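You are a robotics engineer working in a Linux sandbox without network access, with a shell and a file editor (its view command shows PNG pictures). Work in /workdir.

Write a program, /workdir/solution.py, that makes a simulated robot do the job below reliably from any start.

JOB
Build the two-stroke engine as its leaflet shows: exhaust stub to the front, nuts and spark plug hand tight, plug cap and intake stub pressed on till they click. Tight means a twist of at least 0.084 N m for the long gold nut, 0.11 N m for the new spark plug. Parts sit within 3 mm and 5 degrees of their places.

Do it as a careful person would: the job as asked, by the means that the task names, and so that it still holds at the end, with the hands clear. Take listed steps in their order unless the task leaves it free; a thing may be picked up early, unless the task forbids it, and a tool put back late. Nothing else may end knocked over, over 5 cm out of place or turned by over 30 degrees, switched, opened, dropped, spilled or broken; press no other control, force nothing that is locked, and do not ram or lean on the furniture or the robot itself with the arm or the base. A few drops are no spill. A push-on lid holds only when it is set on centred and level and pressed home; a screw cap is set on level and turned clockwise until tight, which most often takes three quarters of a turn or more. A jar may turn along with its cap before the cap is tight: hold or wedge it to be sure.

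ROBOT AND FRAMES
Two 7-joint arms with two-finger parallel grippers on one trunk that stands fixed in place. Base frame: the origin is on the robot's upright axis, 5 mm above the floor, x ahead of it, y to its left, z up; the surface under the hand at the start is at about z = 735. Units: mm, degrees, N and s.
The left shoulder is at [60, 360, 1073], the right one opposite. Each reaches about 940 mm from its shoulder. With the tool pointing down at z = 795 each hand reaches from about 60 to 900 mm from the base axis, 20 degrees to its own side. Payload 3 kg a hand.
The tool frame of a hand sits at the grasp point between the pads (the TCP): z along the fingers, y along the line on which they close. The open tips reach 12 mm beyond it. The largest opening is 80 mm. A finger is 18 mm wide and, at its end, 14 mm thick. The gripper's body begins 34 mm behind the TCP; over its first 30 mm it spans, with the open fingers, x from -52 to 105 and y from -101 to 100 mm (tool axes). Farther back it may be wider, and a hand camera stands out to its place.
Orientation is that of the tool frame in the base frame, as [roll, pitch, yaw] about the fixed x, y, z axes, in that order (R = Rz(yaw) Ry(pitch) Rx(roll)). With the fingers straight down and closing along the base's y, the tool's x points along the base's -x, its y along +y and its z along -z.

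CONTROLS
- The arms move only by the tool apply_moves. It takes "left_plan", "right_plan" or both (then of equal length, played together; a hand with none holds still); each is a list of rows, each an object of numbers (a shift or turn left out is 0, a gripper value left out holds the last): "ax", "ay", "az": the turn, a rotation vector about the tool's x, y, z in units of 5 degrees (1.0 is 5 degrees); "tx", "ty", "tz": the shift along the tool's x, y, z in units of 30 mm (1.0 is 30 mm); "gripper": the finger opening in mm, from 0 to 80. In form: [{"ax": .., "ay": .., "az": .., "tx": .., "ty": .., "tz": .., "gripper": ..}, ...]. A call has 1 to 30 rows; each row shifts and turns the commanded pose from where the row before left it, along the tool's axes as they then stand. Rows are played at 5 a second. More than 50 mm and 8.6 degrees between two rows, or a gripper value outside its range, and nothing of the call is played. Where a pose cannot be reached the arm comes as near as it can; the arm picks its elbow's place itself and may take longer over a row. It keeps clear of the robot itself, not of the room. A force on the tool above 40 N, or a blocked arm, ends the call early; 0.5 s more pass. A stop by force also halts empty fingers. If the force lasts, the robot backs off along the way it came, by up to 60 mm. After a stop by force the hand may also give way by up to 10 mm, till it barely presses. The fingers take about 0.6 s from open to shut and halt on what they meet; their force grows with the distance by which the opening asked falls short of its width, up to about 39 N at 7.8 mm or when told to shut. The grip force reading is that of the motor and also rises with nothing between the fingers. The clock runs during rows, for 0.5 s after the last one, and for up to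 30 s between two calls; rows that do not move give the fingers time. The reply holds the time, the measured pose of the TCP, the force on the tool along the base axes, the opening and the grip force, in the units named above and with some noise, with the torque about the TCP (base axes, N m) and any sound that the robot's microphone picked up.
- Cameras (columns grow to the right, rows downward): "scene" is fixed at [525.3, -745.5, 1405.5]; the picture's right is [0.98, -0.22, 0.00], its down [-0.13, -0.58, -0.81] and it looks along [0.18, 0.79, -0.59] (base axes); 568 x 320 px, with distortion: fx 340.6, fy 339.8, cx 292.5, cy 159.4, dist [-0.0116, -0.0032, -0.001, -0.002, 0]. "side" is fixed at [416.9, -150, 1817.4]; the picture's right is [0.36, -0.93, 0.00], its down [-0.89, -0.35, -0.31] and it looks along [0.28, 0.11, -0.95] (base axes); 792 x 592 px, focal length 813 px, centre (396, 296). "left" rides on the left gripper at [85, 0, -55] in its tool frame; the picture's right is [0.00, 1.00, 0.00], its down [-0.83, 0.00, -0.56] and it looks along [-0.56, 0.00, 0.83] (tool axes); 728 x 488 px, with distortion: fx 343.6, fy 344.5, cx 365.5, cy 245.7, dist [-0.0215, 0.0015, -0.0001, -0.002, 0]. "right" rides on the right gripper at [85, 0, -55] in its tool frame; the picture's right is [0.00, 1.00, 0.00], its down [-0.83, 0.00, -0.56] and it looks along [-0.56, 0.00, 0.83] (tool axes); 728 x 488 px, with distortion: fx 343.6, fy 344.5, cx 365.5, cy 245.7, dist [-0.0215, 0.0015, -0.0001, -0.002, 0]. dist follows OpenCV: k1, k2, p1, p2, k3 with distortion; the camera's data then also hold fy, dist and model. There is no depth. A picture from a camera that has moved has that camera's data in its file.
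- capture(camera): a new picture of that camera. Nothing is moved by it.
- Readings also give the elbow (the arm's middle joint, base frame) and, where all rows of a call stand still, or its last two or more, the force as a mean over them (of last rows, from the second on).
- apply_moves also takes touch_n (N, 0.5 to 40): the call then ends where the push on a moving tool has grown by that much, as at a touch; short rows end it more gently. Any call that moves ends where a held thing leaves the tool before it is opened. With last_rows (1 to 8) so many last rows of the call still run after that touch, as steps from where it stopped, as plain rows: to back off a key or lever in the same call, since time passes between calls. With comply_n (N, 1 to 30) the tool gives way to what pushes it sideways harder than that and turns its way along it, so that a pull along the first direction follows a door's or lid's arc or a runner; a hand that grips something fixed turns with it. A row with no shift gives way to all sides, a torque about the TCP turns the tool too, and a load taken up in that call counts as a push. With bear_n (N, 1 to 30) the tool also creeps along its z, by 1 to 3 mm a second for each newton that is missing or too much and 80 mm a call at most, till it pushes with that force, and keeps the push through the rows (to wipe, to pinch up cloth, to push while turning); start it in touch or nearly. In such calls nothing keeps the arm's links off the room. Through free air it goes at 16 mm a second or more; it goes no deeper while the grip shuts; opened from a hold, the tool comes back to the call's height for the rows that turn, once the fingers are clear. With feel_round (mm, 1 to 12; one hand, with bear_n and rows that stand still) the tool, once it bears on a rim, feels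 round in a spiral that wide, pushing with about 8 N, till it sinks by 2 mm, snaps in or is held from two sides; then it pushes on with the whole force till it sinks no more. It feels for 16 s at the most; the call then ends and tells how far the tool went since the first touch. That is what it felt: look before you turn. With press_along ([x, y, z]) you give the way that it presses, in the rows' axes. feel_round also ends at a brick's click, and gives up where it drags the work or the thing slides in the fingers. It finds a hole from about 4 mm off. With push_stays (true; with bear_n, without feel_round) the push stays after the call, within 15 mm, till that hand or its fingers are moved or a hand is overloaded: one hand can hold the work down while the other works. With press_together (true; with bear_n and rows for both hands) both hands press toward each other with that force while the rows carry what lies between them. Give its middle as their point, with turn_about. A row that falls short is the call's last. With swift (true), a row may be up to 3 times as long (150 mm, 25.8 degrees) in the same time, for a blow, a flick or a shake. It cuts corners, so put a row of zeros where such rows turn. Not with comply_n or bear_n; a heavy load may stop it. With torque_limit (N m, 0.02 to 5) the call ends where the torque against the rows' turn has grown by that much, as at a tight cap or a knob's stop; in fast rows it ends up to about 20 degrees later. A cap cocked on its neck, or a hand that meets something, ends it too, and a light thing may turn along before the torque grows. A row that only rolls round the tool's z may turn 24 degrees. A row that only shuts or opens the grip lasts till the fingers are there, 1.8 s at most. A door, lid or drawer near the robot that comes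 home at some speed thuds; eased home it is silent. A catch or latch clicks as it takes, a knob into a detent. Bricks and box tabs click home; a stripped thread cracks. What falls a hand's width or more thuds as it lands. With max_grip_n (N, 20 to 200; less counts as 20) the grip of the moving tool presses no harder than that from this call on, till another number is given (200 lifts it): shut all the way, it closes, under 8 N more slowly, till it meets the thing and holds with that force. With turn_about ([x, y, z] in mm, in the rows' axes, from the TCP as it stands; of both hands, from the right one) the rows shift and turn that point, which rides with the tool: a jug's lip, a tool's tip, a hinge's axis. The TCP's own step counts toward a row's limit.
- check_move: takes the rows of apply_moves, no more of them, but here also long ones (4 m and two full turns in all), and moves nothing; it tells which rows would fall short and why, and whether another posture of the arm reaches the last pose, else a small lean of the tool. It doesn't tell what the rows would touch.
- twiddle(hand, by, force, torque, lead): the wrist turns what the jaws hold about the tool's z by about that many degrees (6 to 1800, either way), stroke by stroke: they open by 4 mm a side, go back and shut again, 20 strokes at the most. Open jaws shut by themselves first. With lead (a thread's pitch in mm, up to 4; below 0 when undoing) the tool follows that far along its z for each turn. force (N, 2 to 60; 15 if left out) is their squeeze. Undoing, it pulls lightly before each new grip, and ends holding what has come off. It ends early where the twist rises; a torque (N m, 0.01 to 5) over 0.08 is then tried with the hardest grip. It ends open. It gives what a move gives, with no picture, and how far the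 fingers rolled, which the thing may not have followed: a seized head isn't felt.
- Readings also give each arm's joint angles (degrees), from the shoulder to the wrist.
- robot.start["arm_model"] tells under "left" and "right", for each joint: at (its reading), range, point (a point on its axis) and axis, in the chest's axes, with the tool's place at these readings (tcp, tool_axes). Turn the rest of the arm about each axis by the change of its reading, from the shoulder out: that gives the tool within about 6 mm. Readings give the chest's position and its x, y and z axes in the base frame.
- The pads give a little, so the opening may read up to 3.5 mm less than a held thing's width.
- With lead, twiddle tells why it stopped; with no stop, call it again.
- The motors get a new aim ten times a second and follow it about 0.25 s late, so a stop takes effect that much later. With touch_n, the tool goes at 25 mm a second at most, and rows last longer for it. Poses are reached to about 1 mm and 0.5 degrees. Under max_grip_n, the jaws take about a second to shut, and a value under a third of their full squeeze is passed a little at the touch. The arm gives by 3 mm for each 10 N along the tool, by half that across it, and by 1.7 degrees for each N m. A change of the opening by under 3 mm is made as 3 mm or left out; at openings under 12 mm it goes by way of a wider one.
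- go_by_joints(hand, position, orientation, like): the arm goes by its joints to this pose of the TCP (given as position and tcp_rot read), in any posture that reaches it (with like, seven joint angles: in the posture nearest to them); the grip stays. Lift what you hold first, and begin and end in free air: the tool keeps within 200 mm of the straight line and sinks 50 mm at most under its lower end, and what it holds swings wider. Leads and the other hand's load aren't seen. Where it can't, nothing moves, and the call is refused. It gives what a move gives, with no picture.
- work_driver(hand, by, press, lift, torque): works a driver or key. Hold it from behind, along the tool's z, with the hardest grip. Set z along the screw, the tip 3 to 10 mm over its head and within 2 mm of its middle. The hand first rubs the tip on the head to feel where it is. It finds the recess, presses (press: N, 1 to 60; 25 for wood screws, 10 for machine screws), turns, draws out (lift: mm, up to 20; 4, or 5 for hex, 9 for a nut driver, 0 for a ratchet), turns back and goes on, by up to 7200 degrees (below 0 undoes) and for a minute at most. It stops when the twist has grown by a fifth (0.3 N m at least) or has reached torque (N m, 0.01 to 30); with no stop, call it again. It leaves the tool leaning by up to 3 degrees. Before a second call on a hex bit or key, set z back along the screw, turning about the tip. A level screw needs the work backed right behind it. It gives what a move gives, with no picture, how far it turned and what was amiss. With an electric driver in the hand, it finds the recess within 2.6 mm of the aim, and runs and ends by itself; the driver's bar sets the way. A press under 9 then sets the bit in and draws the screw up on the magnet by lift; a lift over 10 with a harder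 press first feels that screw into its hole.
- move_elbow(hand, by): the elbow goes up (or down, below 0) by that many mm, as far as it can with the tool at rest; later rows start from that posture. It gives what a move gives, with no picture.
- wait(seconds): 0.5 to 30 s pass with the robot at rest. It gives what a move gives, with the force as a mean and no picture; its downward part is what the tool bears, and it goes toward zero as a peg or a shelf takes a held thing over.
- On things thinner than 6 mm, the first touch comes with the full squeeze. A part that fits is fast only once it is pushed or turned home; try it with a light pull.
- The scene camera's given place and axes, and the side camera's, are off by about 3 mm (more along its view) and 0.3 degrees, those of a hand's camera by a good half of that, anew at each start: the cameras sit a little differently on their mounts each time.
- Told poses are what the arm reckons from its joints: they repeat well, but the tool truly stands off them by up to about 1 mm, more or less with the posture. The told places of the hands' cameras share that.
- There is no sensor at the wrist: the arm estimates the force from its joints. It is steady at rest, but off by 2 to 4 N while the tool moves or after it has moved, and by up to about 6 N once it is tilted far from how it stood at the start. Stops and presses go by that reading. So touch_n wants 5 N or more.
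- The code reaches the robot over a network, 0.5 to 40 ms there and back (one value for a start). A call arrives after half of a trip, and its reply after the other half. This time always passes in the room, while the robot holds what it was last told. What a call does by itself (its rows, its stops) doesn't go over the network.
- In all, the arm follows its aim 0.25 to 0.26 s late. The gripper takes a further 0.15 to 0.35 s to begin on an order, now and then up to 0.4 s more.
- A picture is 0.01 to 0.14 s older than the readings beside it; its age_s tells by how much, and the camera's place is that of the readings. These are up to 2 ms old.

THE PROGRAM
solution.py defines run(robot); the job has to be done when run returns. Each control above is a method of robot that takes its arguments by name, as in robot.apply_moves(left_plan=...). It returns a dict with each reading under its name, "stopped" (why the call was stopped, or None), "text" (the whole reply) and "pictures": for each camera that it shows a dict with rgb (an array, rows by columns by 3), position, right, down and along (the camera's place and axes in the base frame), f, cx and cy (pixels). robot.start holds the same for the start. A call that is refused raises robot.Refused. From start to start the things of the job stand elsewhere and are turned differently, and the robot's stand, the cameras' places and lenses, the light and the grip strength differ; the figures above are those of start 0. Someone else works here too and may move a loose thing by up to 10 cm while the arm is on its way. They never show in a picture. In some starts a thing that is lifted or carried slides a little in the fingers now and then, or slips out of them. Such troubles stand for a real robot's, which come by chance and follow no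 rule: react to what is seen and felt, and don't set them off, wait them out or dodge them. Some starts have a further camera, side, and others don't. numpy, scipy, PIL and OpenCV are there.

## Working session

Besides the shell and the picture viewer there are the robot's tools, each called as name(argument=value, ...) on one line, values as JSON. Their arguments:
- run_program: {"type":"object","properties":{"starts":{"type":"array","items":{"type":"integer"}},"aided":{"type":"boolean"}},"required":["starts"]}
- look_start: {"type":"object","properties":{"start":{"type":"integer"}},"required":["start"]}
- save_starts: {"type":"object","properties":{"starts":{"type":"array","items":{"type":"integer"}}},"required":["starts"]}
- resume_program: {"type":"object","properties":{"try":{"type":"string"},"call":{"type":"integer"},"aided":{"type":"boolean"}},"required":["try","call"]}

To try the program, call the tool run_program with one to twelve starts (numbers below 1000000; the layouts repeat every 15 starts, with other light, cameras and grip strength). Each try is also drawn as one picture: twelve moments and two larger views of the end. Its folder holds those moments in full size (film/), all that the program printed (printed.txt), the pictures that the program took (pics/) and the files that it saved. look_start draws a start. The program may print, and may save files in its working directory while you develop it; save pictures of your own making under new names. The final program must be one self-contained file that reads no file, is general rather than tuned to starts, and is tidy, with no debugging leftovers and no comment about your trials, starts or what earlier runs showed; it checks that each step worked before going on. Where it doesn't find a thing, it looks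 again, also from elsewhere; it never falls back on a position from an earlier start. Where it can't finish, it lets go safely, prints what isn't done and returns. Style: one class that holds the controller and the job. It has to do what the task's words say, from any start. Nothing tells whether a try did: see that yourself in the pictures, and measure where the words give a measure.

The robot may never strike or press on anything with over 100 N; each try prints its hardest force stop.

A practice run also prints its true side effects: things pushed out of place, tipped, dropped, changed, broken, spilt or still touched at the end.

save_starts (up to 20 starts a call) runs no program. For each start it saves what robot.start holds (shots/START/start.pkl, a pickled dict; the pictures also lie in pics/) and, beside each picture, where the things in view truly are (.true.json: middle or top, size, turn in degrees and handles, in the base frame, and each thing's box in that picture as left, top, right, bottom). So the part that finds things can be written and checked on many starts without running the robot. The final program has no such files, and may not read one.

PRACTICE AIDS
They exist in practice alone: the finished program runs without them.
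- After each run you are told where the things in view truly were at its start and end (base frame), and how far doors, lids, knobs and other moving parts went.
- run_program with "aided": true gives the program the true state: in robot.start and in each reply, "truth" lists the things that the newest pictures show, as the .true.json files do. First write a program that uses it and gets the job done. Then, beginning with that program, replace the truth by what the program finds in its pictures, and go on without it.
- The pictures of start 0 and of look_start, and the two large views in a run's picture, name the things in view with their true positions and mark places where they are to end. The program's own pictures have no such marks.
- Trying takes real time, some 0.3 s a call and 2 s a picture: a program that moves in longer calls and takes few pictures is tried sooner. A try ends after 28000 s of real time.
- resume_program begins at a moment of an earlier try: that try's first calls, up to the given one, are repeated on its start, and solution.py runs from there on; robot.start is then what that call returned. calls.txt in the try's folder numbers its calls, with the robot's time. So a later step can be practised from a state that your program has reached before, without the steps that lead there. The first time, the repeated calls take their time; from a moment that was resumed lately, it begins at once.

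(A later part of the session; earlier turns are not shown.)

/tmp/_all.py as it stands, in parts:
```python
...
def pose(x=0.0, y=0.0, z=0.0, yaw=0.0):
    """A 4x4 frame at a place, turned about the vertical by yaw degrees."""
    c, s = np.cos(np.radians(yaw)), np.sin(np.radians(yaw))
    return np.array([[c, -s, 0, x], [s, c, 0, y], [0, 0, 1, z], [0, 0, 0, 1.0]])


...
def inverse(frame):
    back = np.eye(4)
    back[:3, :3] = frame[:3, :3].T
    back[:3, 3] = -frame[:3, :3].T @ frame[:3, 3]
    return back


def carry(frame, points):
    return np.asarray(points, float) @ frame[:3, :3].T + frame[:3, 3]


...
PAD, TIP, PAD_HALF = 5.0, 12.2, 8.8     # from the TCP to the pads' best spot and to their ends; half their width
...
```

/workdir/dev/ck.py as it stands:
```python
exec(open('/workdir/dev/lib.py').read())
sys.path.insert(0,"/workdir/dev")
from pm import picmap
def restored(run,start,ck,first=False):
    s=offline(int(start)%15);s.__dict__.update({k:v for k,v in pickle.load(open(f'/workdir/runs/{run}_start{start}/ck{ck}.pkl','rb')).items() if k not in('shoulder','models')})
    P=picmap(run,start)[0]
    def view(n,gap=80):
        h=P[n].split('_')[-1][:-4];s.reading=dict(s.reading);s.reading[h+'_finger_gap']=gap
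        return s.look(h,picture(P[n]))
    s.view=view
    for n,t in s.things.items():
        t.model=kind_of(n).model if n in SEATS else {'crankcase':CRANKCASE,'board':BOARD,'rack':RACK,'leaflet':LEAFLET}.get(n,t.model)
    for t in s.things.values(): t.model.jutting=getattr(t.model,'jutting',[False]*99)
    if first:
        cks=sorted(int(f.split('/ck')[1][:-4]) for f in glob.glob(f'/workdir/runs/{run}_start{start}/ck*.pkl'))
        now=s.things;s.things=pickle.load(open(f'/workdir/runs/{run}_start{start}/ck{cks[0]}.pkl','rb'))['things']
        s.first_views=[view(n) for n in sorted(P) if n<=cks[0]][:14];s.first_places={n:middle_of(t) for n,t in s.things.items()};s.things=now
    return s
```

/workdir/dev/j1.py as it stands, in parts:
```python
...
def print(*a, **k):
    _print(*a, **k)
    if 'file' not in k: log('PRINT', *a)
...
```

```bash
cd /workdir && cat src/40_kinds.py; sed -n 1,200p src/00_head.py
```

```text
# ------------------------------------------------------------------- steps

ROUND = 15              # the step in which the turns of a round part are tried
BLIND = 10              # the risk of a grip in which a part may turn anyhow
LEANS = (0, 12, -12, 24, -24, 35, -35, 45, -45, 54, -54, 70, -70, 90, -90, 112, -112, 135, -135, 158, -158, 180)


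def grip_at(width, zone, spot, opening, play=0.0, pitch=0.0, roll=0.0, offset=(0.0, 0.0, 0.0), risk=0):
    """A way to hold a part that is so wide along a zone of points: tool poses in the part's frame.

    The pads take it at a spot, leaning by a pitch about their closing line; the spot could as well be turned by up to
    play degrees. A hand that is rolled or off centre as it closes (taking) pushes a light part into line (frame).
    A grip with a risk is only good for moving the part to a better place.
    """
    lean = twist(turn=(0, pitch, 0)) @ twist((-offset[0], 0, -PAD - offset[2]))
    return Record(width=width, zone=zone, spot=spot, opening=opening, play=play, frame=spot @ DOWN @ lean,
                  taking=spot @ DOWN @ twist(turn=(roll, 0, 0)) @ lean @ pose(y=-offset[1]),
                  plain=pitch == roll == 0, risk=risk, cost=(min(abs(pitch), 54) / 18) ** 2 + (roll / 7) ** 2 + risk)


def grips(width, zone, height, spots=((0, 0, 0),), pitches=LEANS, rolls=(0,), spare=12.0, play=90.0, risk=0):
    """The usual grips at a height and at spots (x, y, yaw), where a part is so wide between the heights of a zone."""
    return [grip_at(width, np.linspace((x, y, zone[0]), (x, y, zone[1]), 21), pose(x, y, height, yaw), width + spare,
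                    play, pitch, roll, risk=risk) for pitch in pitches for roll in rolls for x, y, yaw in spots]


def end_grips(length, radius, yaws=(0,), out=0.0, pitches=(0, 20, -20)):
    """Grips of a lying part by its two ends, out mm from its axis."""
    zone = np.linspace((-radius, 0, 0), (radius, 0, 0), 21)
    sides = [pose(yaw=yaw) @ pose(out, 0, length / 2) for yaw in yaws]
    return [grip_at(length, carry(side, zone), side @ pose(yaw=90) @ twist(turn=(90, 0, 0)) @ pose(yaw=flip),
                    length + 10, 4.0, pitch) for side in sides for flip in (0, 180) for pitch in pitches]


def blind_grips(model, frame):
    """Grips across the middle of a part, however it lies, from all sides."""
    for spot in inverse(frame) @ shifted(turns(60), carry(frame, model.middle)):
        points = carry(inverse(spot), model.skin)
        opening = 2 * np.abs(placed(np.array([pose(yaw=yaw) for yaw in (-30, 0, 30)]), points)[..., 1]).max() + 7
        zone = np.outer(np.linspace(-1, 1, 21) * max(1, np.ptp(points[:, 2]) / 4), UP)
        if opening <= 80:
            yield grip_at(10, carry(spot, zone), spot, opening, 30, risk=BLIND)


def wall_spots(radius):
    """The spots for grips that have one finger in a part's bore."""
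    return [(radius * x, radius * y, 90 * x * x + flip)
            for flip in (0, 180) for x, y in ((1, 0), (-1, 0), (0, 1), (0, -1))]


def bite_of(zone):
    """How well the pads cover a grip's zone that is given in the tool's frame; 1 is ample."""
    length = norm(zone[..., -1, :] - zone[..., 0, :], axis=-1).max()
    inside = np.minimum(PAD_HALF - np.abs(zone[..., 0]), np.minimum(TIP - zone[..., 2], zone[..., 2] + 5))
    return (inside > min(1.5, length / 5)).mean(-1) * length / min(length, 10)


def kind(label, model, holds, period, base, seat, mouth, drop, tumbles=(), two_ended=False, squeeze=200,
         lead=None, thread=0.0, pressed=False, face=None, gaps=(-4, 3)):
    """A kind of part. It looks the same every period degrees, and if two-ended also upside down.

    Its foot belongs at the height seat on its base, and meets its guide at the height mouth. It may be let go
    up to drop mm above the seat, and screws on from there by thread mm. tumbles are the turns in which it can lie
    when it has fallen over. A flat ring shows its colour at the radius face. As it gives or turns in a grip, the
    fingers' opening may differ from the grip's width by gaps.
    """
    likes = turns(period)
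    if two_ended:
        flip = twist(model.middle) @ twist(turn=(180, 0, 0)) @ pose(yaw=90 * (period == 180)) @ twist(-model.middle)
        likes = np.concatenate([likes, flip @ likes])
    spins = {60: (15, 30, 45), 180: (90,), 360: (90, 180, 270)}.get(period, ())
    twins = [pose(yaw=spin) for spin in (0, *spins)]        # the turns that a picture hardly tells apart
    twins += [twin @ twist(2 * model.middle * UP, UPSIDE_DOWN) for twin in twins if model is BARREL]
    rests = []
    for fallen in (twist(turn=turn) for turn in [(0, 0, 0), *tumbles]):
        yaws = turns(6)[:1 if period == ROUND else period // 6] if abs(fallen[2, 2]) > 0.9 else turns(12)
        fallen = grounded(model, fallen) if fallen[2, 2] < 1 else fallen
        rests.append(yaws[:15 if two_ended and period < 180 else None] @ fallen)
    return Record(label=label, model=model, grips=holds, period=period, likes=likes, base=base, seat=seat, mouth=mouth,
                  drop=drop, rests=rests, squeeze=squeeze, lead=lead, thread=thread, pressed=pressed, face=face,
                  slides_down=two_ended and not lead, seat_turns=turns(ROUND if lead else period),
                  gaps=gaps, twins=twins, half_turns=likes[np.abs(likes[:, 0, 0]) > 0.99])


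UPSIDE_DOWN = (180, 0, 0)
GASKET_GRIPS = (grips(64, (0.5, 2.5), 4.5, [(0, 0, 0), (0, 0, 90)], LEANS[:7], play=4)
                + grips(13, (0.5, 2.5), 4.5, wall_spots(25.5)[::2], LEANS[:7], play=4, risk=4))
DOWEL_GRIPS = (grips(10.5, (0, 15), 11, pitches=(*LEANS[:15], 62, -62), rolls=(0, 12, -12), spare=10)
               + end_grips(15, 5.3))
WASHER_GRIPS = grips(16.5, (0.5, 2.5), 5, pitches=LEANS[:11])
WASHER_GRIPS += [grip_at(16.5, WASHER_GRIPS[0].zone, pose(z=5), 28.5, 90, pitch, 0, (-5 * np.sign(pitch), 0, 0))
                 for pitch in (12, -12, 20, -20)]       # with the pads' lower corners
BARREL_GRIPS = (grips(26.5, (45, 61), 57, wall_spots(32.7), LEANS[:5], play=1)
                + grips(26.5, (1, 17), 5, wall_spots(32.7), (150, -150), play=1)
                + end_grips(61.5, 10, (0, 90, 180, 270), 29))
NUT_GRIPS = (grips(13, (0, 18), 12, [(0, 0, 30)], LEANS[:11]) + grips(14.5, (0, 18), 12, pitches=LEANS[7:15])
             + end_grips(18, 6.5))
PLUG_GRIPS = (grips(11.2, (28, 55), 42, [(0, 0, 0), (0, 0, 30)], (*LEANS[:17], 62, -62), spare=16)
              + end_grips(65, 3))
REED_GRIPS = (grips(36, (24.7, 33), 31, play=8) + grips(42, (24.7, 33), 31, [(0, 0, 90)], play=8)
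              + grips(50, (24.7, 33), 31, [(0, 0, 51.4), (0, 0, -51.4)], LEANS[:7], play=10, risk=8)
              + grips(25.6, (6, 20), 12, [(0, 0, 90)], (128, -128, 140, -140, 150, -150, 180)))
KINDS = {
    "dowel": kind("dowel", DOWEL, DOWEL_GRIPS, ROUND,
                  "crankcase", DECK - 4.5, STUD_TOP, 95, [(0, 90, 0)], two_ended=True),
    "green": kind("green base gasket", BASE_GASKET, GASKET_GRIPS, 180,
                  "crankcase", DECK - 0.8, STUD_TOP, 95, two_ended=True, squeeze=20, face=26.5),
    "barrel": kind("cylinder barrel", BARREL, BARREL_GRIPS, 360,
                   "crankcase", DECK + 2, STUD_TOP, 9, [(0, 90, 0), (0, -90, 0), (-90, 0, 0), UPSIDE_DOWN]),
    "copper": kind("copper head gasket", HEAD_GASKET, GASKET_GRIPS, 180,
                   "crankcase", DECK + 63.3, STUD_TOP, 32, two_ended=True, squeeze=20, face=26.5),
    "head": kind("head", HEAD, grips(34, (10, 25.5), 20, [(0, 0, 90)], LEANS[:7], spare=10, play=1), 180,
                 "crankcase", DECK + 64.5, STUD_TOP, 8),
    "washer": kind("washer", WASHER, WASHER_GRIPS, ROUND,
                   "crankcase", DECK + 91.1, STUD_TOP, 8, [(0, 90, 0)], two_ended=True, face=6.4),
    "nut": kind("long gold nut", NUT, NUT_GRIPS, 60,
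                "crankcase", DECK + 100.3, STUD_TOP, 0, [(0, 90, 0)], two_ended=True, lead=1.0, thread=6.2),
    "plug": kind("spark plug", PLUG, PLUG_GRIPS, 60,
                 "head", 19, 25.7, 0, [(0, 90, 0), (0, 97, 0)], lead=1.25, thread=5.1),
    "cap": kind("plug cap", CAP, grips(20.6, (8, 42), 30) + end_grips(45.5, 8), ROUND,
                "plug", 37, 66, 0, [(0, 90, 0), UPSIDE_DOWN], pressed=True),
    "reed": kind("reed valve", REED, REED_GRIPS, 180,
                 "crankcase", INTAKE - 24, INTAKE, 8, [(56.5, 0, 0), (0, 71.5, 0), (82, 0, 0), UPSIDE_DOWN],
                 gaps=(-16, 9)),
    "stub": kind("intake stub", STUB, grips(26.2, (11, 37), 27), ROUND,
                 "reed", 28.2, 34, 0, [(0, 97, 0), UPSIDE_DOWN], pressed=True, gaps=(-15.5, 3)),
}

# The parts in the leaflet's order, each with its place on its base.
SEATS = {**{f"dowel {i + 1}": stud for i, stud in enumerate(DOWEL_STUDS)},
         "green": AXIS, "barrel": AXIS, "copper": AXIS, "head": AXIS,
         **{f"{name} {i + 1}": stud for name in ("washer", "nut") for i, stud in enumerate(STUDS)},
         "plug": AXIS, "cap": AXIS, "reed": POCKET, "stub": AXIS}

# The pegs, holes and rails that the kit's holders have for the parts.
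HOLDERS = {"green": ("rack", (0, -55, 15.6)), "copper": ("rack", (0, 55, 15.6)),
           **{f"washer {i + 1}": ("board", (x, -40, 23)) for i, x in enumerate(PEGS)},
           **{f"nut {i + 1}": ("board", (x, -92, 14)) for i, x in enumerate(PEGS)},
           "plug": ("board", (25, 20, 6.5)), "cap": ("board", (72, 75, 14)),
           "stub": ("board", (0, 85, 8.7)), "reed": ("board", (-68, 85.2, 5))}

# How each fixture leans, on which side of the crankcase it is sought, and how far its edges are followed.
FIXTURES = {"leaflet": (LEAFLET, twist((0, 0, 5.5), (60, 0, 0)), (0, 210, 0), (24, 12, 6, 3)),
            "board": (BOARD, np.eye(4), (280, 30, 0), (6, 3, 2)),
            "rack": (RACK, np.eye(4), (-330, 0, 0), (6, 3, 2))}


def kind_of(name):
    return KINDS[name.split()[0]]


"""Builds the two-stroke engine from its leaflet with two arms and their hand cameras."""

import re
from contextlib import suppress
from functools import lru_cache, partial
from itertools import product
from types import SimpleNamespace as Record

import cv2
import numpy as np
from numpy.linalg import norm
from scipy.ndimage import map_coordinates, maximum_filter1d
from scipy.spatial import ConvexHull, KDTree
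from scipy.spatial.transform import Rotation

EDGE_FLOOR = 2.5        # weakest edge that counts, in grey levels a pixel
PIXEL_NOISE = 0.5
SURE = 0.7              # the share of its edges that has to show for a thing to count as found at a glance
FOUND = 0.55            # the share that will do at a closer look
PRESENT = 0.45          # the share that will do where the thing is known to have been
LIKELY = 0.35           # the share that makes a place worth a closer look
LEVEL, ASLANT = 0.02, 6.0   # the degrees by which a fit may tip a part that rests level, or that leans on something
SNUG, HAND_TIGHT = 0.14, 0.2    # twists in N m; the job asks for 0.084 on the nuts and 0.11 on the plug
CLICKS = {"click", "snap"}
HANDS = ("left", "right")
SIDE = {"left": 1.0, "right": -1.0}
```

```bash
cd /workdir && cat src/20_parts.py | head -120
```

```text
# ------------------------------------------------------------------- parts
# Sizes in mm. Each part's origin is the middle of its foot. The crankcase's origin is on the bench
# under the piston, with x toward the intake and y to the back; fitted parts share those axes.

DECK, INTAKE, STUD_TOP = 92.0, 70.0, 197.0
STUDS = [(-28.0, 28.0), (28.0, -28.0), (28.0, 28.0), (-28.0, -28.0)]
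PLAIN_STUDS, DOWEL_STUDS = STUDS[:2], STUDS[2:]
POCKET = (82.0, 0.0)
PEGS = (-75, -25, 25, 75)

CRANKCASE = shape(
    [prism(rect(109.7, 61, 25.05), 0, 0, 7.8, "t"),
     prism(rect(31.35, 31.45), 9.6, DECK - 6, DECK, "t"),
     prism(rect(41, 39), 0, 8, DECK - 6, ""),
     prism(rect(18, 47), 0, 31, 68, ""),
     prism(rect(8, 60), 0, 42, 58, ""),
     prism(rect(36.05, 26.1, 74.05), 0, 26, INTAKE, "t"),
     prism(rect(5, 30, 86), 0, 8, 26, ""),
     prism(AXIS, 19.7, DECK + 12, DECK + 47, "s"),
     prism(AXIS, 12, DECK, DECK + 12, ""),
     hole(AXIS, 19.55, DECK),
     hole(rect(13.8, 11.8, *POCKET), 0, INTAKE)]
    + [hole(stud, 6.1, DECK) for stud in DOWEL_STUDS]
    + [prism(stud, 3.15, DECK, STUD_TOP - 18, "s") for stud in STUDS]
    + [prism(stud, 3.45, STUD_TOP - 18, STUD_TOP - 1.5, "s") for stud in STUDS]
    + [prism((x, y), 5.5, 7.8, 12, "") for x in (-74, 124) for y in (-51, 51)], 3)

BOARD = shape([prism(rect(104.8, 119.8), 0, 0, 14, "t"),
               prism(rect(26, 22, -68, 85.2), 0, 14, 29.7, "t"), hole(rect(14.3, 12, -68, 85.2), 0, 29.7),
               hole((25, 20), 11.9, 14.5), prism((72, 75), 4.5, 14, 22, "")]
              + [prism((x, y), 3, 14, top, "") for x in PEGS for y, top in ((-92, 19), (-40, 28))], 4)
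RACK = shape([prism(rect(50, 100), 0, 0, 5.6, "t")] + [prism(rect(2.5, 100, x), 0, 6, 15.6, "") for x in (-25, 25)]
             + [hole((0, y), 20.85, 17.6) for y in (-55, 55)], 4)
LEAFLET = shape([hole(rect(210, 155, 0, 155), 0, 0)]
                + [prism(rect(210, 5, 0, y), 0, -3, 0, "") for y in range(5, 310, 10)], 6)
TOWER = shape([prism(rect(45, 45), 0, DECK, STUD_TOP + 8), prism(AXIS, 11, DECK, 254)], 20)    # the built engine
BEHIND_CRANKCASE = shape([prism(rect(330, 90, 0, 340), 0, 0, 280, "")], 20)     # kept clear till the leaflet is found


def gasket_shape(dowel_hole):
    return shape([prism(AXIS, 32, 0, 2, "t"), hole(AXIS, 20.85, 2)]
                 + [prism(stud, 10.5, 0, 2, "t") for stud in STUDS]
                 + [hole(stud, 4.3, 2) for stud in PLAIN_STUDS]
                 + [hole(stud, dowel_hole, 2) for stud in DOWEL_STUDS], 2)


BASE_GASKET, HEAD_GASKET = gasket_shape(6.1), gasket_shape(4.3)
DOWEL = shape([prism(AXIS, 5.4, 0.35, 14.65, "tbs"), hole(AXIS, 3.8, 14.8), hole(AXIS, 3.8, 0.2)], 1)
FIN = rect(30.5, 28.6), 14.1
BARREL = shape([prism(*FIN, 0.3, 61.3, "t"), prism(AXIS, 27.9, 0, 62, "tb"), prism(rect(15, 8, 0, -53), 0, 11, 41, "")]
               + [prism(stud, 9.4, 0, 62, "tb") for stud in STUDS]
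               + [prism(0.75 * np.array(stud), 7, 0, 62, "") for stud in STUDS]
               + [hole(place, radius, z) for z in (0, 62)
                  for place, radius in zip([AXIS, *STUDS], (20.4, 4.27, 4.27, 6.07, 6.07))], 2)
BARREL = with_edges(BARREL, twist((0, -61.6, 26), (90, 0, 0)), 1,
                    [hole(AXIS, 16.6, 0), hole(AXIS, 16.6, -4.7), hole(AXIS, 9, 0)])       # the exhaust stub
BARREL = with_edges(BARREL, np.eye(4), 8, [hole(*FIN, low + thick) for low in (0.3, *np.linspace(12.2, 58.9, 6))
                                           for thick in (0, 2.4)])
HEAD = shape([prism(rect(31.4, 30.4), 12.5, 0, 9.5, "t"), prism(AXIS, 13.5, 9, 25.7, "t"), hole(AXIS, 7.45, 25.5)]
             + [prism(stud, 8.8, 9, 26.1, "t") for stud in STUDS] + [hole(stud, 4.27, 26.1) for stud in STUDS]
             + [prism(rect(1.45, 37.9, x), 0, 9, 25.6, "t") for x in (-15.5, 15.5)]
             + [prism(rect(1.45, 28, x), 0, 9, 25.6, "t") for x in (-42.45, 42.45)]
             + [prism(rect(1.2, 14, 0, y), 0, 9, 24.6, "t") for y in (-27, 27)], 2)
WASHER = shape([prism(AXIS, 8.45, 0.6, 2.4, "tb"), hole(AXIS, 4.1, 2.4), hole(AXIS, 4.1, 0.6)], 1)
NUT = shape([prism(hexagon(13), 0, 0, 18, "tbs"), hole(AXIS, 3.83, 18), hole(AXIS, 3.83, 0)], 1)
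PLUG = shape([prism(AXIS, 3, 0, 1.4, ""), prism(AXIS, 6.75, 1.4, 12.2, "bs"), prism(AXIS, 9.7, 12.2, 16.3, "b"),
              prism(hexagon(20.8), 0, 16.3, 26.5, "tbs"), prism(AXIS, 5.55, 26.5, 55, "ts"),
              prism(AXIS, 2.95, 55, 63, "s"), prism(AXIS, 2, 63, 65, "")], 1)
CAP = shape([prism(AXIS, 10.3, 0, 42.5, "bs"), prism(AXIS, 8.6, 42.5, 45.5, "t")], 1.5)
REED = shape([prism(rect(14.9, 11.85), 6.1, 24.5, 33, "tb"), hole(AXIS, 9.1, 33),
              prism(rect(12.8, 11), 0, 18.8, 24.5, "s"), prism(rect(12.8, 6.5), 0, 9.6, 18.8, ""),
              prism(rect(12.8, 2), 0, 0, 9.6, "")], 1.5)
REED = with_taper(REED, rect(12.8, 2), rect(12.8, 11), 18.8)
STUB = shape([prism(AXIS, 8.4, 0, 6, ""), prism(AXIS, 16.85, 6, 9, "tb"),
              prism(AXIS, 12.9, 9, 37, "t"), prism(AXIS, 13.55, 25.2, 33.4, "tbs"), hole(AXIS, 9.35, 37)], 1.5)

DOWN = np.diag([-1.0, 1.0, -1.0, 1.0])
PAD, TIP, PAD_HALF = 5.0, 12.2, 8.8     # from the TCP to the pads' best spot and to their ends; half their width
PAD_SPOT = twist((0, 0, PAD))

# Points that lie so deep under the hand's and the arm's surface that no stud can pass between them unnoticed.
PALM_DEPTH, ARM_DEPTH = 3, 7
PALM = skin([prism(rect(18, 100), 0, -100, -37), prism([(10, 0), (0, 75), (-10, 0), (0, -75)], 18, -100, -78),
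             prism(rect(14, 13, -35), 0, -77, -45), prism(rect(14, 11, 90), 0, -79, -48),
             prism(rect(28, 4, 47), 0, -97, -63)], 9)
FLANGES = {hand: skin([prism([(22, 0), (5, 72), (-5, 72), (-22, 0)] * np.array(side), 20, -147, -110)], 14)
           for hand, side in SIDE.items()}
WRIST = skin([prism(AXIS, 38, -76, 100), prism([(0, -17), (0, 17), (-108, 25), (-108, 20)], 20, -44, 44)], 14)
FOREARM = skin([prism([(0, 0), (-110, 0)], 46, 30, 100), prism([(0, 0), (-110, 0)], 39, 100, 124),
                prism([(-90, 0), (-150, 0)], 47, -15, 100), prism([(-190, 0), (-330, 0)], 48, -48, 75)], 14)


@lru_cache(maxsize=None)
def fingers_at(gap):
    """The fingers in the tool's frame at an opening."""
    parts = [prism(rect(wide, (far - near) / 2, 0, side * (gap + near + far) / 2), 0, low, high)
             for wide, near, far, low, high in ((PAD_HALF, 0, 13.5, -5.2, TIP), (10, 8, 20, -16, -5.2),
                                                (10.5, 11, 27, -34, -16)) for side in (1, -1)]
    fingers = shape(parts, 20)
    fingers.skin = np.vstack([skin(parts[:2], 4), skin(parts[2:], 7)])
    return fingers


def plumb_in(tool):
    """The frame between the pads whose z runs the way that a held part would sink."""
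    return twist((0, 0, PAD + 2), (0, np.degrees(np.arctan2(-tool[2, 0], -tool[2, 2])), 0))
```

```bash
cd /workdir && export OMP_NUM_THREADS=1 && cat > /tmp/a.py <<'E'
exec(open('/workdir/dev/f0.py').read())
s=restored('039','221',128)
case=s.things['crankcase'].frame
d=s.things['dowel 2']
print('dowel in case',carry(inverse(case),d.frame[:3,3]), 'end',carry(inverse(case),[688,-138,752]))
v=s.view(146,55)
print('tool in case',inverse(case)@v.tool)
f=pose(711.81,-134.19,752.5)
print('dowel axis in tool',carry(inverse(v.tool)@f,[[0,0,0],[0,0,7.5],[0,0,15]]))
print(PAD,PAD_HALF,TIP)
E
python /tmp/a.py; sed -n 30,56p runs/032_start101/log.txt | cut -c1-200
```

```text
dowel in case [-48.84  20.06   7.84] end [-40.02  -2.02   7.35]
tool in case [[  0.62  -0.02   0.79 -58.24]
 [ -0.01  -1.    -0.01  -2.19]
 [  0.79  -0.    -0.62  22.65]
 [  0.     0.     0.     1.  ]]
dowel axis in tool [[ -6.5  -22.47  15.77]
 [ -0.59 -22.49  11.16]
 [  5.32 -22.5    6.54]]
5.0 8.8 12.2
 worked []
CHECKPOINT dowel 2 call 107 clock 234.4
Mon Jan  4 10:41:09 2027
PLAN dowel 2 left c24 det1 tilt 52 grip 52 w10.5 yaw -105 turn 107 span 700 open 57 CRAMPED swivel 35 33s
PLAN dowel 2 left c26 det1 tilt 52 grip 52 w10.5 yaw -105 turn 134 span 690 open 61 CRAMPED swivel -61 36s
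  #112 joints left [25. 52.  5. 68. 55. 62. 74.] [-1. -0.  1.  1. -1. -1. -0.]
  #113 joints left [ 34.  52. -10.  67.  67.  67.  72.] [-1. -0.  1.  0. -1. -0.  0.]
  #114 joints left [ 43.  54. -25.  66.  78.  73.  70.] [-0. -0.  0.  1. -0. -0. -0.]
  #115 joints left [ 51.  59. -40.  66.  90.  80.  69.] [-1. -1.  3.  0. -2. -1.  0.]
PRINT The dowel: it was not quite where it had been seen.
PLAN dowel 2 right c32 det1 tilt 29 grip 29 w10.5 yaw -104 turn 3 span 709 open 80 CRAMPED swivel -9 26s
PLAN dowel 2 right c33 det1 tilt 31 grip 31 w10.5 yaw -103 turn 0 span 715 open 80 CRAMPED swivel 1 24s
  #120 joints left [ 29. -48. -39. 135. -28.  85.  17.] [ 1. -0. -0. -0. -0.  1.  0.]
  #121 joints left [ 11. -40. -28. 136. -18.  80.   7.] [ 1. -0. -1. -0. -1.  1.  1.]
  #122 joints left [ -7. -36. -14. 137.  -8.  78.  -2.] [-0. -0.  0.  0.  0. -0. -0.]
  #123 joints left [-25. -34.  -0. 137.  -0.  77. -10.] [-0. -0.  0.  0.  0. -0. -0.]
  #126 joints right [ 29.  56. -10.  50. -13.  94. -52.] [-2. -0.  4.  0. -3.  0.  1.]
 at [ 712.1  -135.45  738.83] yaw 75.06 tilt 0.00 score 1.00 n 58 turn err -0.2
  #138 apply_moves right {'max_grip_n': 200} p[743.1, -136.0, 755.5] F[-0.5, -1.4, -0.7] gap 9.2/44.8 
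 hold #141 [  0.73  -0.35 -15.96] r[  0.16 -31.09   0.21] 0.75/49 LOOSE 9.2
 hold #145 [  0.74  -0.37 -15.96] r[  0.16 -31.08   0.21] 0.76/48 firm 9.2
 hold #152 [  0.66  -0.39 -16.73] r[  0.07 -27.66   0.2 ] 0.89/47 LOOSE 9.2
 hold #156 [  0.66  -0.39 -16.73] r[  0.07 -27.66   0.19] 0.87/49 firm 9.2
 line_up ('[-100. -135.    0.] r[ -0.    -0.   163.94]', 'drop 1.7')
  #157 apply_moves right {'touch_n': 6} p[577.1, -40.8, 747.4] F[0.7, -0.7, 0.3] gap 9.2/44.0 stopped in row 4 (right hand): TOUCH
 lower True 8.0 [0.81 0.09 0.68] r[-0.16 -0.06  0.11]
PLAN dowel 2 right c0 det0 tilt 0 grip 0 w10.5 yaw -135 turn -31 span 526 open 20 0s
```

```bash
cd /workdir; cat dev/y1.py | head -30
```

```text
exec(open('/workdir/dev/f0.py').read())
exec(open('/workdir/dev/slips2.py').read().split("if __name__")[0])
def dw(s,w):
    if not w: return None
    f=w.like@w.tool;a=s.posture(w.hand,f,w.swivel);B=inverse(s.things['crankcase'].frame)
    return f'{w.hand} c{w.cost:.0f} tilt{180-tilt_of(f):.0f} z{(B@f)[:3,2]} x{(B@f)[:3,0]} out{B[:3,:3]@w.out} turn{a.turn:.0f} sw{w.swivel:.0f} span{a.span:.0f} open{w.grip.opening:.0f} back{s.way_out(w.hand,f,w.grip.opening,70,w.out,w.swivel)}'
if len(sys.argv)==1:
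  for f in real_slips('034','037'):
    if f.plan and 'None' in f.plan:
        f.ck=min(k for k in (int(g.split('/ck')[1][:-4]) for g in glob.glob(f'runs/{f.run}_start{f.st}/ck*')) if k>=f.ck);s=restored(f.run,f.st,f.ck);s.shunned=[];P=kind_of(f.name)
        V=[s.view(c) for c in sorted(picmap(f.run,f.st)[0]) if c>f.ck][:5]
        c=[raised(fr,depth_in(s.ground_for(f.name),fr,P.model.skin)) for r in P.rests for fr in shifted(r,(*f.world[:2],0)) if abs(tilt_of(fr)-f.tilt)<5]
        t=max((s.match(f.name,fr,V) for fr in c),key=merit_of);s.register(f.name,t);t0=time.time()
        print(f.st,f.name,show(t),dw(s,s.last_resort(f.name)),round(time.time()-t0),flush=True)
```

```bash
cd /workdir && cat src/50_arms.py
```

```text
# -------------------------------------------------------------- controller

# How far a wrist is sent from its shoulder, its last joint from mid range, and the tool from pointing down.
USUAL, UTMOST = Record(reach=714, turn=150, tilt=63), Record(reach=717, turn=158, tilt=70)
DETOUR, NO_WAY = 7, 45  # the costs of setting a part down on the way and of a pose that will not do


def arm_at(model, joints):
    """At joint angles: the tool's frame, two points on the forearm's axis, and how they all move for each degree."""
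    frame, points, axes = np.eye(4), [], []
    for point, axis, angle in zip(np.array(model["point"]), np.array(model["axis"]), joints - model["at"]):
        points.append(carry(frame, point))
        axes.append(frame[:3, :3] @ axis)
        frame = frame @ twist(point, axis * angle) @ twist(-point)
    frame = frame @ twist(model["tcp"], rotvec(np.transpose(model["tool_axes"])))
    forearm = np.array([points[5], points[5] + 100 * axes[4] * np.sign(axes[4] @ (points[3] - points[5]))])
    tip, wrist, back = (np.radians(np.cross(axes, place - points)).T for place in (frame[:3, 3], *forearm))
    return frame, forearm, np.vstack([tip, np.transpose(axes), np.vstack([wrist, back]) * (np.arange(7) < 5)])


def joints_for(model, joints, target, forearm=None):
    """The joint angles that an arm comes to as its tool goes to a target, and if given its forearm near to a place."""
    weights = np.repeat([1.0, 0.0 if forearm is None else 0.03], 6)
    for _ in range(70):
        frame, now, rates = arm_at(model, joints)
        miss = np.r_[target[:3, 3] - frame[:3, 3], rotvec(target @ inverse(frame)),
                     np.zeros(6) if forearm is None else np.ravel(forearm - now)]
        step = np.linalg.pinv(rates * weights[:, None]) @ (miss * weights)
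        joints = joints + step / max(1.0, np.abs(step).max() / 3)
    return joints


def best_bred(rate, limits, chance):
    """The lowest cost that an evolution strategy finds for a variation of a grip, and that variation."""
    batches = chance.uniform(-limits, limits, (20, 3000, 7))
    best = np.vstack(batches)[np.argsort(np.ravel([rate(batch, thinning=31) for batch in batches]))[:200]]
    paths = np.zeros_like(best)
    for count, scatter in zip(np.geomspace(200, 3, 30).astype(int), np.geomspace(1.3, 0.15, 30)):
        brood = max(6, 240 // count), count
        steps = chance.normal(0, scatter, (*brood, 7)) * [5, 4, 6, 2, 6, 2, 8] * chance.uniform(0, 1, (*brood, 1))
        steps += paths[:count] * chance.uniform(0, 1, (*brood, 1))
        trials = np.clip(best[:count] + np.vstack([0 * steps[:1], steps]), -limits, limits)
        costs = np.hstack([rate(batch) for batch in np.array_split(np.vstack(trials), 1 + count // 50)])
        costs = costs.reshape(-1, count)
        trials, order = trials[costs.argmin(0), np.arange(count)], np.argsort(costs.min(0))
        best, paths = trials[order], (0.6 * paths[:count] + trials - best[:count])[order]
        if costs.min() > NO_WAY + 25 * scatter:
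            break
    return costs.min(), best[0]


def cost_of(way):
    return way.cost


def easy(way):
    return way and way.cost - way.toll < 15


class Setback(Exception):
    """A step went wrong and may be tried again."""


class EngineBuilder:
    """Finds the kit, and fits its parts one by one in the leaflet's order."""

    def __init__(self, robot):
        self.robot = robot
        self.reading = robot.start
        self.aim = {hand: self.tool(hand) for hand in HANDS}
        self.things = {}
        self.fitted, self.missing, self.colours, self.stages = [], {}, {}, {}
        self.first_views, self.first_places, self.shunned, self.sounds = [], {}, [], set()
        self.hand, self.held, self.width = "right", None, 0.0
        self.bench, self.chance = 740.0, np.random.default_rng(0)
        self.mounts, self.camera_in_tool, self.models, self.shoulder = {}, {}, {}, {}

    # ---- arms

    def call(self, control, **arguments):
        reply = getattr(self.robot, control)(**arguments)
        if "left_position" in reply:
            self.reading = reply
        for heard in re.findall(r"heard: (.*)", reply["text"]):
            self.sounds.update(re.findall(r"[a-z]+", heard))
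        return reply

    def tool(self, hand):
        frame = twist(self.reading[hand + "_position"])
        frame[:3, :3] = Rotation.from_euler("xyz", self.reading[hand + "_tcp_rot"], degrees=True).as_matrix()
        return frame

    def gap(self, hand):
        return self.reading[hand + "_finger_gap"]

    def arm_touches(self):
        return "leant on" in self.reading["text"]

    def move(self, hand, *targets, speed=235.0, gap=None, rest=0, **options):
        """Take the tool through the targets at a speed in mm/s. Tells whether it ran to the end."""
        rows, here = [], self.aim[hand]
        for target in targets:
            way, start = inverse(here) @ target, here
            count = int(np.ceil(max(norm(way[:3, 3]) * 5 / speed, norm(rotvec(way)) / 8.3, 1e-6)))
            for i in range(1, count + 1):
                there = between(start, target, i / count)
                step, here = inverse(here) @ there, there
                rows.append(dict(zip(("tx", "ty", "tz", "ax", "ay", "az"),
                                     map(float, np.r_[step[:3, 3] / 30, rotvec(step) / 5]))))
        rows += [{} for _ in range(rest)]
        if gap is not None:
            rows[0]["gripper"] = float(gap)
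        self.aim[hand] = here
        for first in range(0, len(rows), 30):
            reply = self.call("apply_moves", **{hand + "_plan": rows[first:first + 30]}, **options)
            if reply["stopped"] or "out of reach" in reply["text"] or "bear_n" in options:
                self.aim[hand] = self.tool(hand)
                return False
        return True

    def settle(self, hand, target, **options):
        """Move to a target in free air, and make up for a drift of the commanded pose."""
        for _ in range(3):
            if not self.move(hand, target, rest=1, **options) or self.arm_touches():
                break
            miss = inverse(target) @ self.tool(hand)
            if norm(miss[:3, 3]) < 1.0 and norm(rotvec(miss)) < 0.4:
                break
            self.aim[hand] = self.tool(hand)

    def set_gap(self, hand, gap, **options):
        self.move(hand, rest=1, gap=gap, **options)
        self.move(hand, rest=1)

    def posture(self, hand, frames, swivel=0.0):
        """The arm at tool poses, with its elbow up or swivelled aside by so many degrees."""
        axis, across, side = frames[..., :3, 2], frames[..., :3, 0], SIDE[hand]
        flange = frames[..., :3, 3] - 207 * axis - self.shoulder[hand]
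        outward, angle = unit(flange * [1, 1, 0]), np.radians(swivel)[..., None]
        for inertia in (0, 0.6, 0.6, 0.6):
            wrist = flange - 88 * outward
            span, line = np.maximum(norm(wrist, axis=-1, keepdims=True), 100.0), unit(wrist)
            corner = np.arccos(np.minimum(1.0, (span ** 2 + 392.8 ** 2 - 326.6 ** 2) / (785.6 * span))) + 0.212
            aside = unit(np.cross(UP, line))
            aside = aside * np.cos(angle) + np.cross(line, aside) * np.sin(angle)
            along = line * np.cos(corner) + np.cross(aside, line) * np.sin(corner)
            outward = unit(unit(np.cross(axis, np.cross(along, axis))) + inertia * outward)
        wrist, hinge = flange - 88 * outward, np.cross(outward, axis)
        upper = np.arccos(np.clip((span ** 2 + 326.6 ** 2 - 392.8 ** 2) / (653.2 * span), -1, 1)) + 0.255

        def frame_of(*columns):
            frame = np.array(frames)
            frame[..., :3, :] = np.stack(columns, -1)
            return shifted(frame, self.shoulder[hand])

        turn = np.degrees(np.arctan2(dot(np.cross(outward, across), axis), -dot(outward, across)))
        return Record(wrist=frame_of(outward, -side * hinge, axis, flange),
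                      forearm=frame_of(along, np.cross(along, hinge), -side * hinge, wrist),
                      span=norm(wrist, axis=-1), turn=wrap(turn + 45 * side), sideways=dot(axis, aside),
                      sag=angle_between(line * np.cos(upper) - np.cross(aside, line) * np.sin(upper), UP),
                      bend=angle_between(along, axis), roll=angle_between(hinge, aside), tilt=angle_between(axis, -UP))

    def effort(self, hand, arm, limits):
        """How awkward postures are for an arm, and by how much they pass its limits."""
        cost = ((np.maximum(0.0, arm.span - 640) / 45) ** 2 + ((arm.turn - 35 * SIDE[hand]) / 110) ** 2
                + 2 * arm.sideways ** 2 + (np.maximum(0.0, 22 - arm.bend) / 7) ** 2)
        excess = (250 - arm.span, arm.span - limits.reach, np.abs(arm.turn) - limits.turn, arm.tilt - limits.tilt,
                  8 - arm.bend, arm.roll - 115, arm.sag - 96)
        return cost, np.maximum(0.0, excess).sum(0)

    def strain(self, hand, frames):
        """How awkward tool poses are for an arm; infinite where they are out of its usual reach."""
        cost, excess = self.effort(hand, self.posture(hand, frames), USUAL)
        return np.where(excess > 0, np.inf, cost)

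    def within_reach(self, hand, frames):
        """The poses, drawn toward the shoulder as far as the arm needs."""
        for _ in range(4):
            wrist = self.posture(hand, frames).forearm[..., :3, 3] - self.shoulder[hand]
            excess = np.maximum(0.0, norm(wrist, axis=-1, keepdims=True) - UTMOST.reach)
            frames = shifted(frames, -unit(wrist * [1, 1, 0]) * excess)
        return frames

    def set_posture(self, hand, target, swivel, tolerance):
        """With the tool at rest, give the arm the posture from which its forearm comes to a target as planned."""
        model, reading = self.models[hand], self.reading
        start = np.array(reading[hand + "_joint angles"], float)
        here = arm_at(model, start)[0]
        to_model = here @ inverse(self.tool(hand))
        joints = joints_for(model, start, to_model @ target)
        planned = carry(to_model @ self.posture(hand, target, swivel).forearm, [(0, 0, 0), (-100, 0, 0)])
        if norm(arm_at(model, joints)[1] - planned, axis=1).max() < tolerance:
            return
        joints = joints_for(model, joints_for(model, joints, to_model @ target, planned), here)
        if np.abs(joints - np.clip(joints, *np.sort(model["range"]).T)).max() > 5:
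            return
        for stage in np.linspace(start, joints, 2 + int(np.abs(joints - start).max() / 18))[1:]:
            with suppress(self.robot.Refused):      # short stages keep the tool from swinging out
                if self.call("go_by_joints", hand=hand, like=joints_for(model, stage, here).tolist(),
                             position=reading[hand + "_position"], orientation=reading[hand + "_tcp_rot"])["stopped"]:
                    break
        self.aim[hand] = self.tool(hand)

    def all_but(self, names):
        return [thing for name, thing in self.things.items() if name not in names and not thing.held]

    def terrain(self, but=None, more=()):
        return terrain_of([*self.all_but([but]), *more], self.bench)

    def overlaps(self, terrain, hand, frames, gaps, margins, swivel=0.0):
        """How far tool poses have to rise till the fingers, the palm and the arm clear all things by their margins."""
        fingers, palm, arm = map(terrain, np.add(margins, (0, PALM_DEPTH, ARM_DEPTH)).tolist())
        posture = self.posture(hand, frames, swivel)
        jaws = np.vstack([fingers_at(max(round(gap), 14)).skin for gap in gaps])
        links = (frames, FLANGES[hand]), (posture.wrist, WRIST), (posture.forearm, FOREARM)
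        return np.array([depth_in(fingers, frames, jaws) + 0.7,
                         depth_in(palm, frames, PALM) + PALM_DEPTH + 2.5,
                         np.max([depth_in(arm, *link) for link in links], 0) + ARM_DEPTH + min(margins[2], NEAR)])

    def lift_needed(self, terrain, hand, frames, gaps, margins=LEAST, swivel=0.0):
        return self.overlaps(terrain, hand, frames, gaps, margins, swivel).max(0)

    def track(self, terrain, start, target):
        """The corners of a way that carries a load over other things as little as can be, and climbs in the open."""
        in_front = carry(self.things["crankcase"].frame, list(product(range(-240, 281, 40), (-130, -170, -210), [0])))
        corners, exposure = np.vstack([start, in_front[in_front[:, 0] > 430]]), 0.0
        for end, (margin, weight) in product((start, target), ((WIDE, 10), (FAR, 1))):
            under = 3 + weight * np.sqrt(np.abs(height_at(terrain(margin), np.linspace(end, corners, 40)) - self.bench))
            exposure += norm((corners - end)[:, :2], axis=1) * under.mean(0) + abs(target - start)[2] / 2 * under[-1]
        corner = corners[exposure.argmin(), :2]
        return np.array([start, (*corner, start[2]), (*corner, target[2]), target])

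    def route(self, terrain, hand, start, target, gap, load):
        """Poses that lead up, over all things and down to a target, turning the way that the wrist allows."""
        headings = [np.degrees(np.arctan2(-end[0, 1], end[1, 1])) for end in (start, target)]
        wanted = self.posture(hand, target).turn - SIDE[hand] * (self.reading[hand + "_joint angles"][6] + 45)
        turn = wanted + wrap(headings[1] - headings[0] - wanted)
        ends, last = (start[:3, 3], target[:3, 3]), pose(yaw=-turn) @ target
        corners = self.track(terrain, *ends) if load else np.array(ends)
        along = np.r_[0, np.cumsum(norm(np.diff(corners, axis=0), axis=1))]
        legs = 1 + int(max(np.hypot(turn, norm(rotvec(inverse(start) @ last))) / 8, along[-1] / 42))
        shares = np.linspace(0, 1, 3 * legs + 1)
        frames = np.array([pose(yaw=turn * share) @ between(start, last, share) for share in shares])
        frames[:, :3, 3] = np.transpose([np.interp(shares * along[-1], along, column) for column in corners.T])
        frames = self.within_reach(hand, frames)
        lifts = self.lift_needed(terrain, hand, frames, (gap, gap / 3), AMPLE) + 14
        if load:
            lifts = np.maximum(lifts, depth_in(terrain(WIDE), frames @ load.frame, load.model.skin) + 12)
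        heights = np.maximum(frames[:, 2, 3] + np.maximum(lifts, 0), self.bench + 95)
        heights = np.minimum(np.maximum.accumulate(heights), np.maximum.accumulate(heights[::-1])[::-1])
        lifts = maximum_filter1d(heights - frames[:, 2, 3], 7)[::3]
        return self.within_reach(hand, raised(frames[::3], lifts))

    def travel(self, hand, target, gap=None, load=None, descent=0.0, swivel=0.0):
        """Go to a pose, keeping the arm and its load well clear, ready for a descent. Tells whether it got there."""
        start = self.aim[hand] = self.tool(hand)
        terrain, bottom = self.terrain(), raised(target, -descent)
        route = self.route(terrain, hand, start, target, max(gap or 0.0, self.gap(hand)), load)
        if route[0][2, 3] > start[2, 3] + 5 and not self.move(hand, route[0], speed=150):
            return False
        self.set_posture(hand, self.tool(hand), 0.0, 30)
        if not self.move(hand, *route, gap=gap, speed=120 if load else 235):
            return False
        close = self.overlaps(terrain, hand, bottom, [0], AMPLE, swivel)[2] > -15
        self.set_posture(hand, bottom, swivel, 3 if close else 40)
        self.aim[hand] = self.tool(hand)
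        return self.move(hand, route[-1], target, speed=100, rest=1)

    def park(self, hand):
        spot = pose(400, 520 * SIDE[hand], self.bench + 440, 15 * SIDE[hand]) @ DOWN
        if norm(self.tool(hand)[:3, 3] - spot[:3, 3]) > 30:
            self.travel(hand, spot)

    def make_way_for(self, hand):
        self.park("left" if hand == "right" else "right")

    # ---- cameras

    def read_start(self):
        start = self.robot.start
        for hand in HANDS:
            self.mounts[hand] = guess(None, np.eye(4), [2, 2, 3, 0.25, 0.25, 0.25])
            told = make_view(start["pictures"][hand], self.mounts[hand]).told
            self.camera_in_tool[hand] = inverse(self.tool(hand)) @ told
            self.models[hand] = start["arm_model"][hand]
            self.shoulder[hand] = np.dot(self.models[hand]["point"][1], start["chest axes"]) + start["chest position"]

    def look(self, hand, picture=None):
        view = make_view(picture or self.call("capture", camera=hand)["pictures"][hand], self.mounts[hand])
        view.tool = view.told @ inverse(self.camera_in_tool[hand])
        view.blockers = [("fingers", fingers_at(round(self.gap(hand) * 2) / 2), view.tool)]
        view.blockers += [(name, thing.model, frame_in(view, thing)) for name, thing in self.things.items()]
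        return view
```

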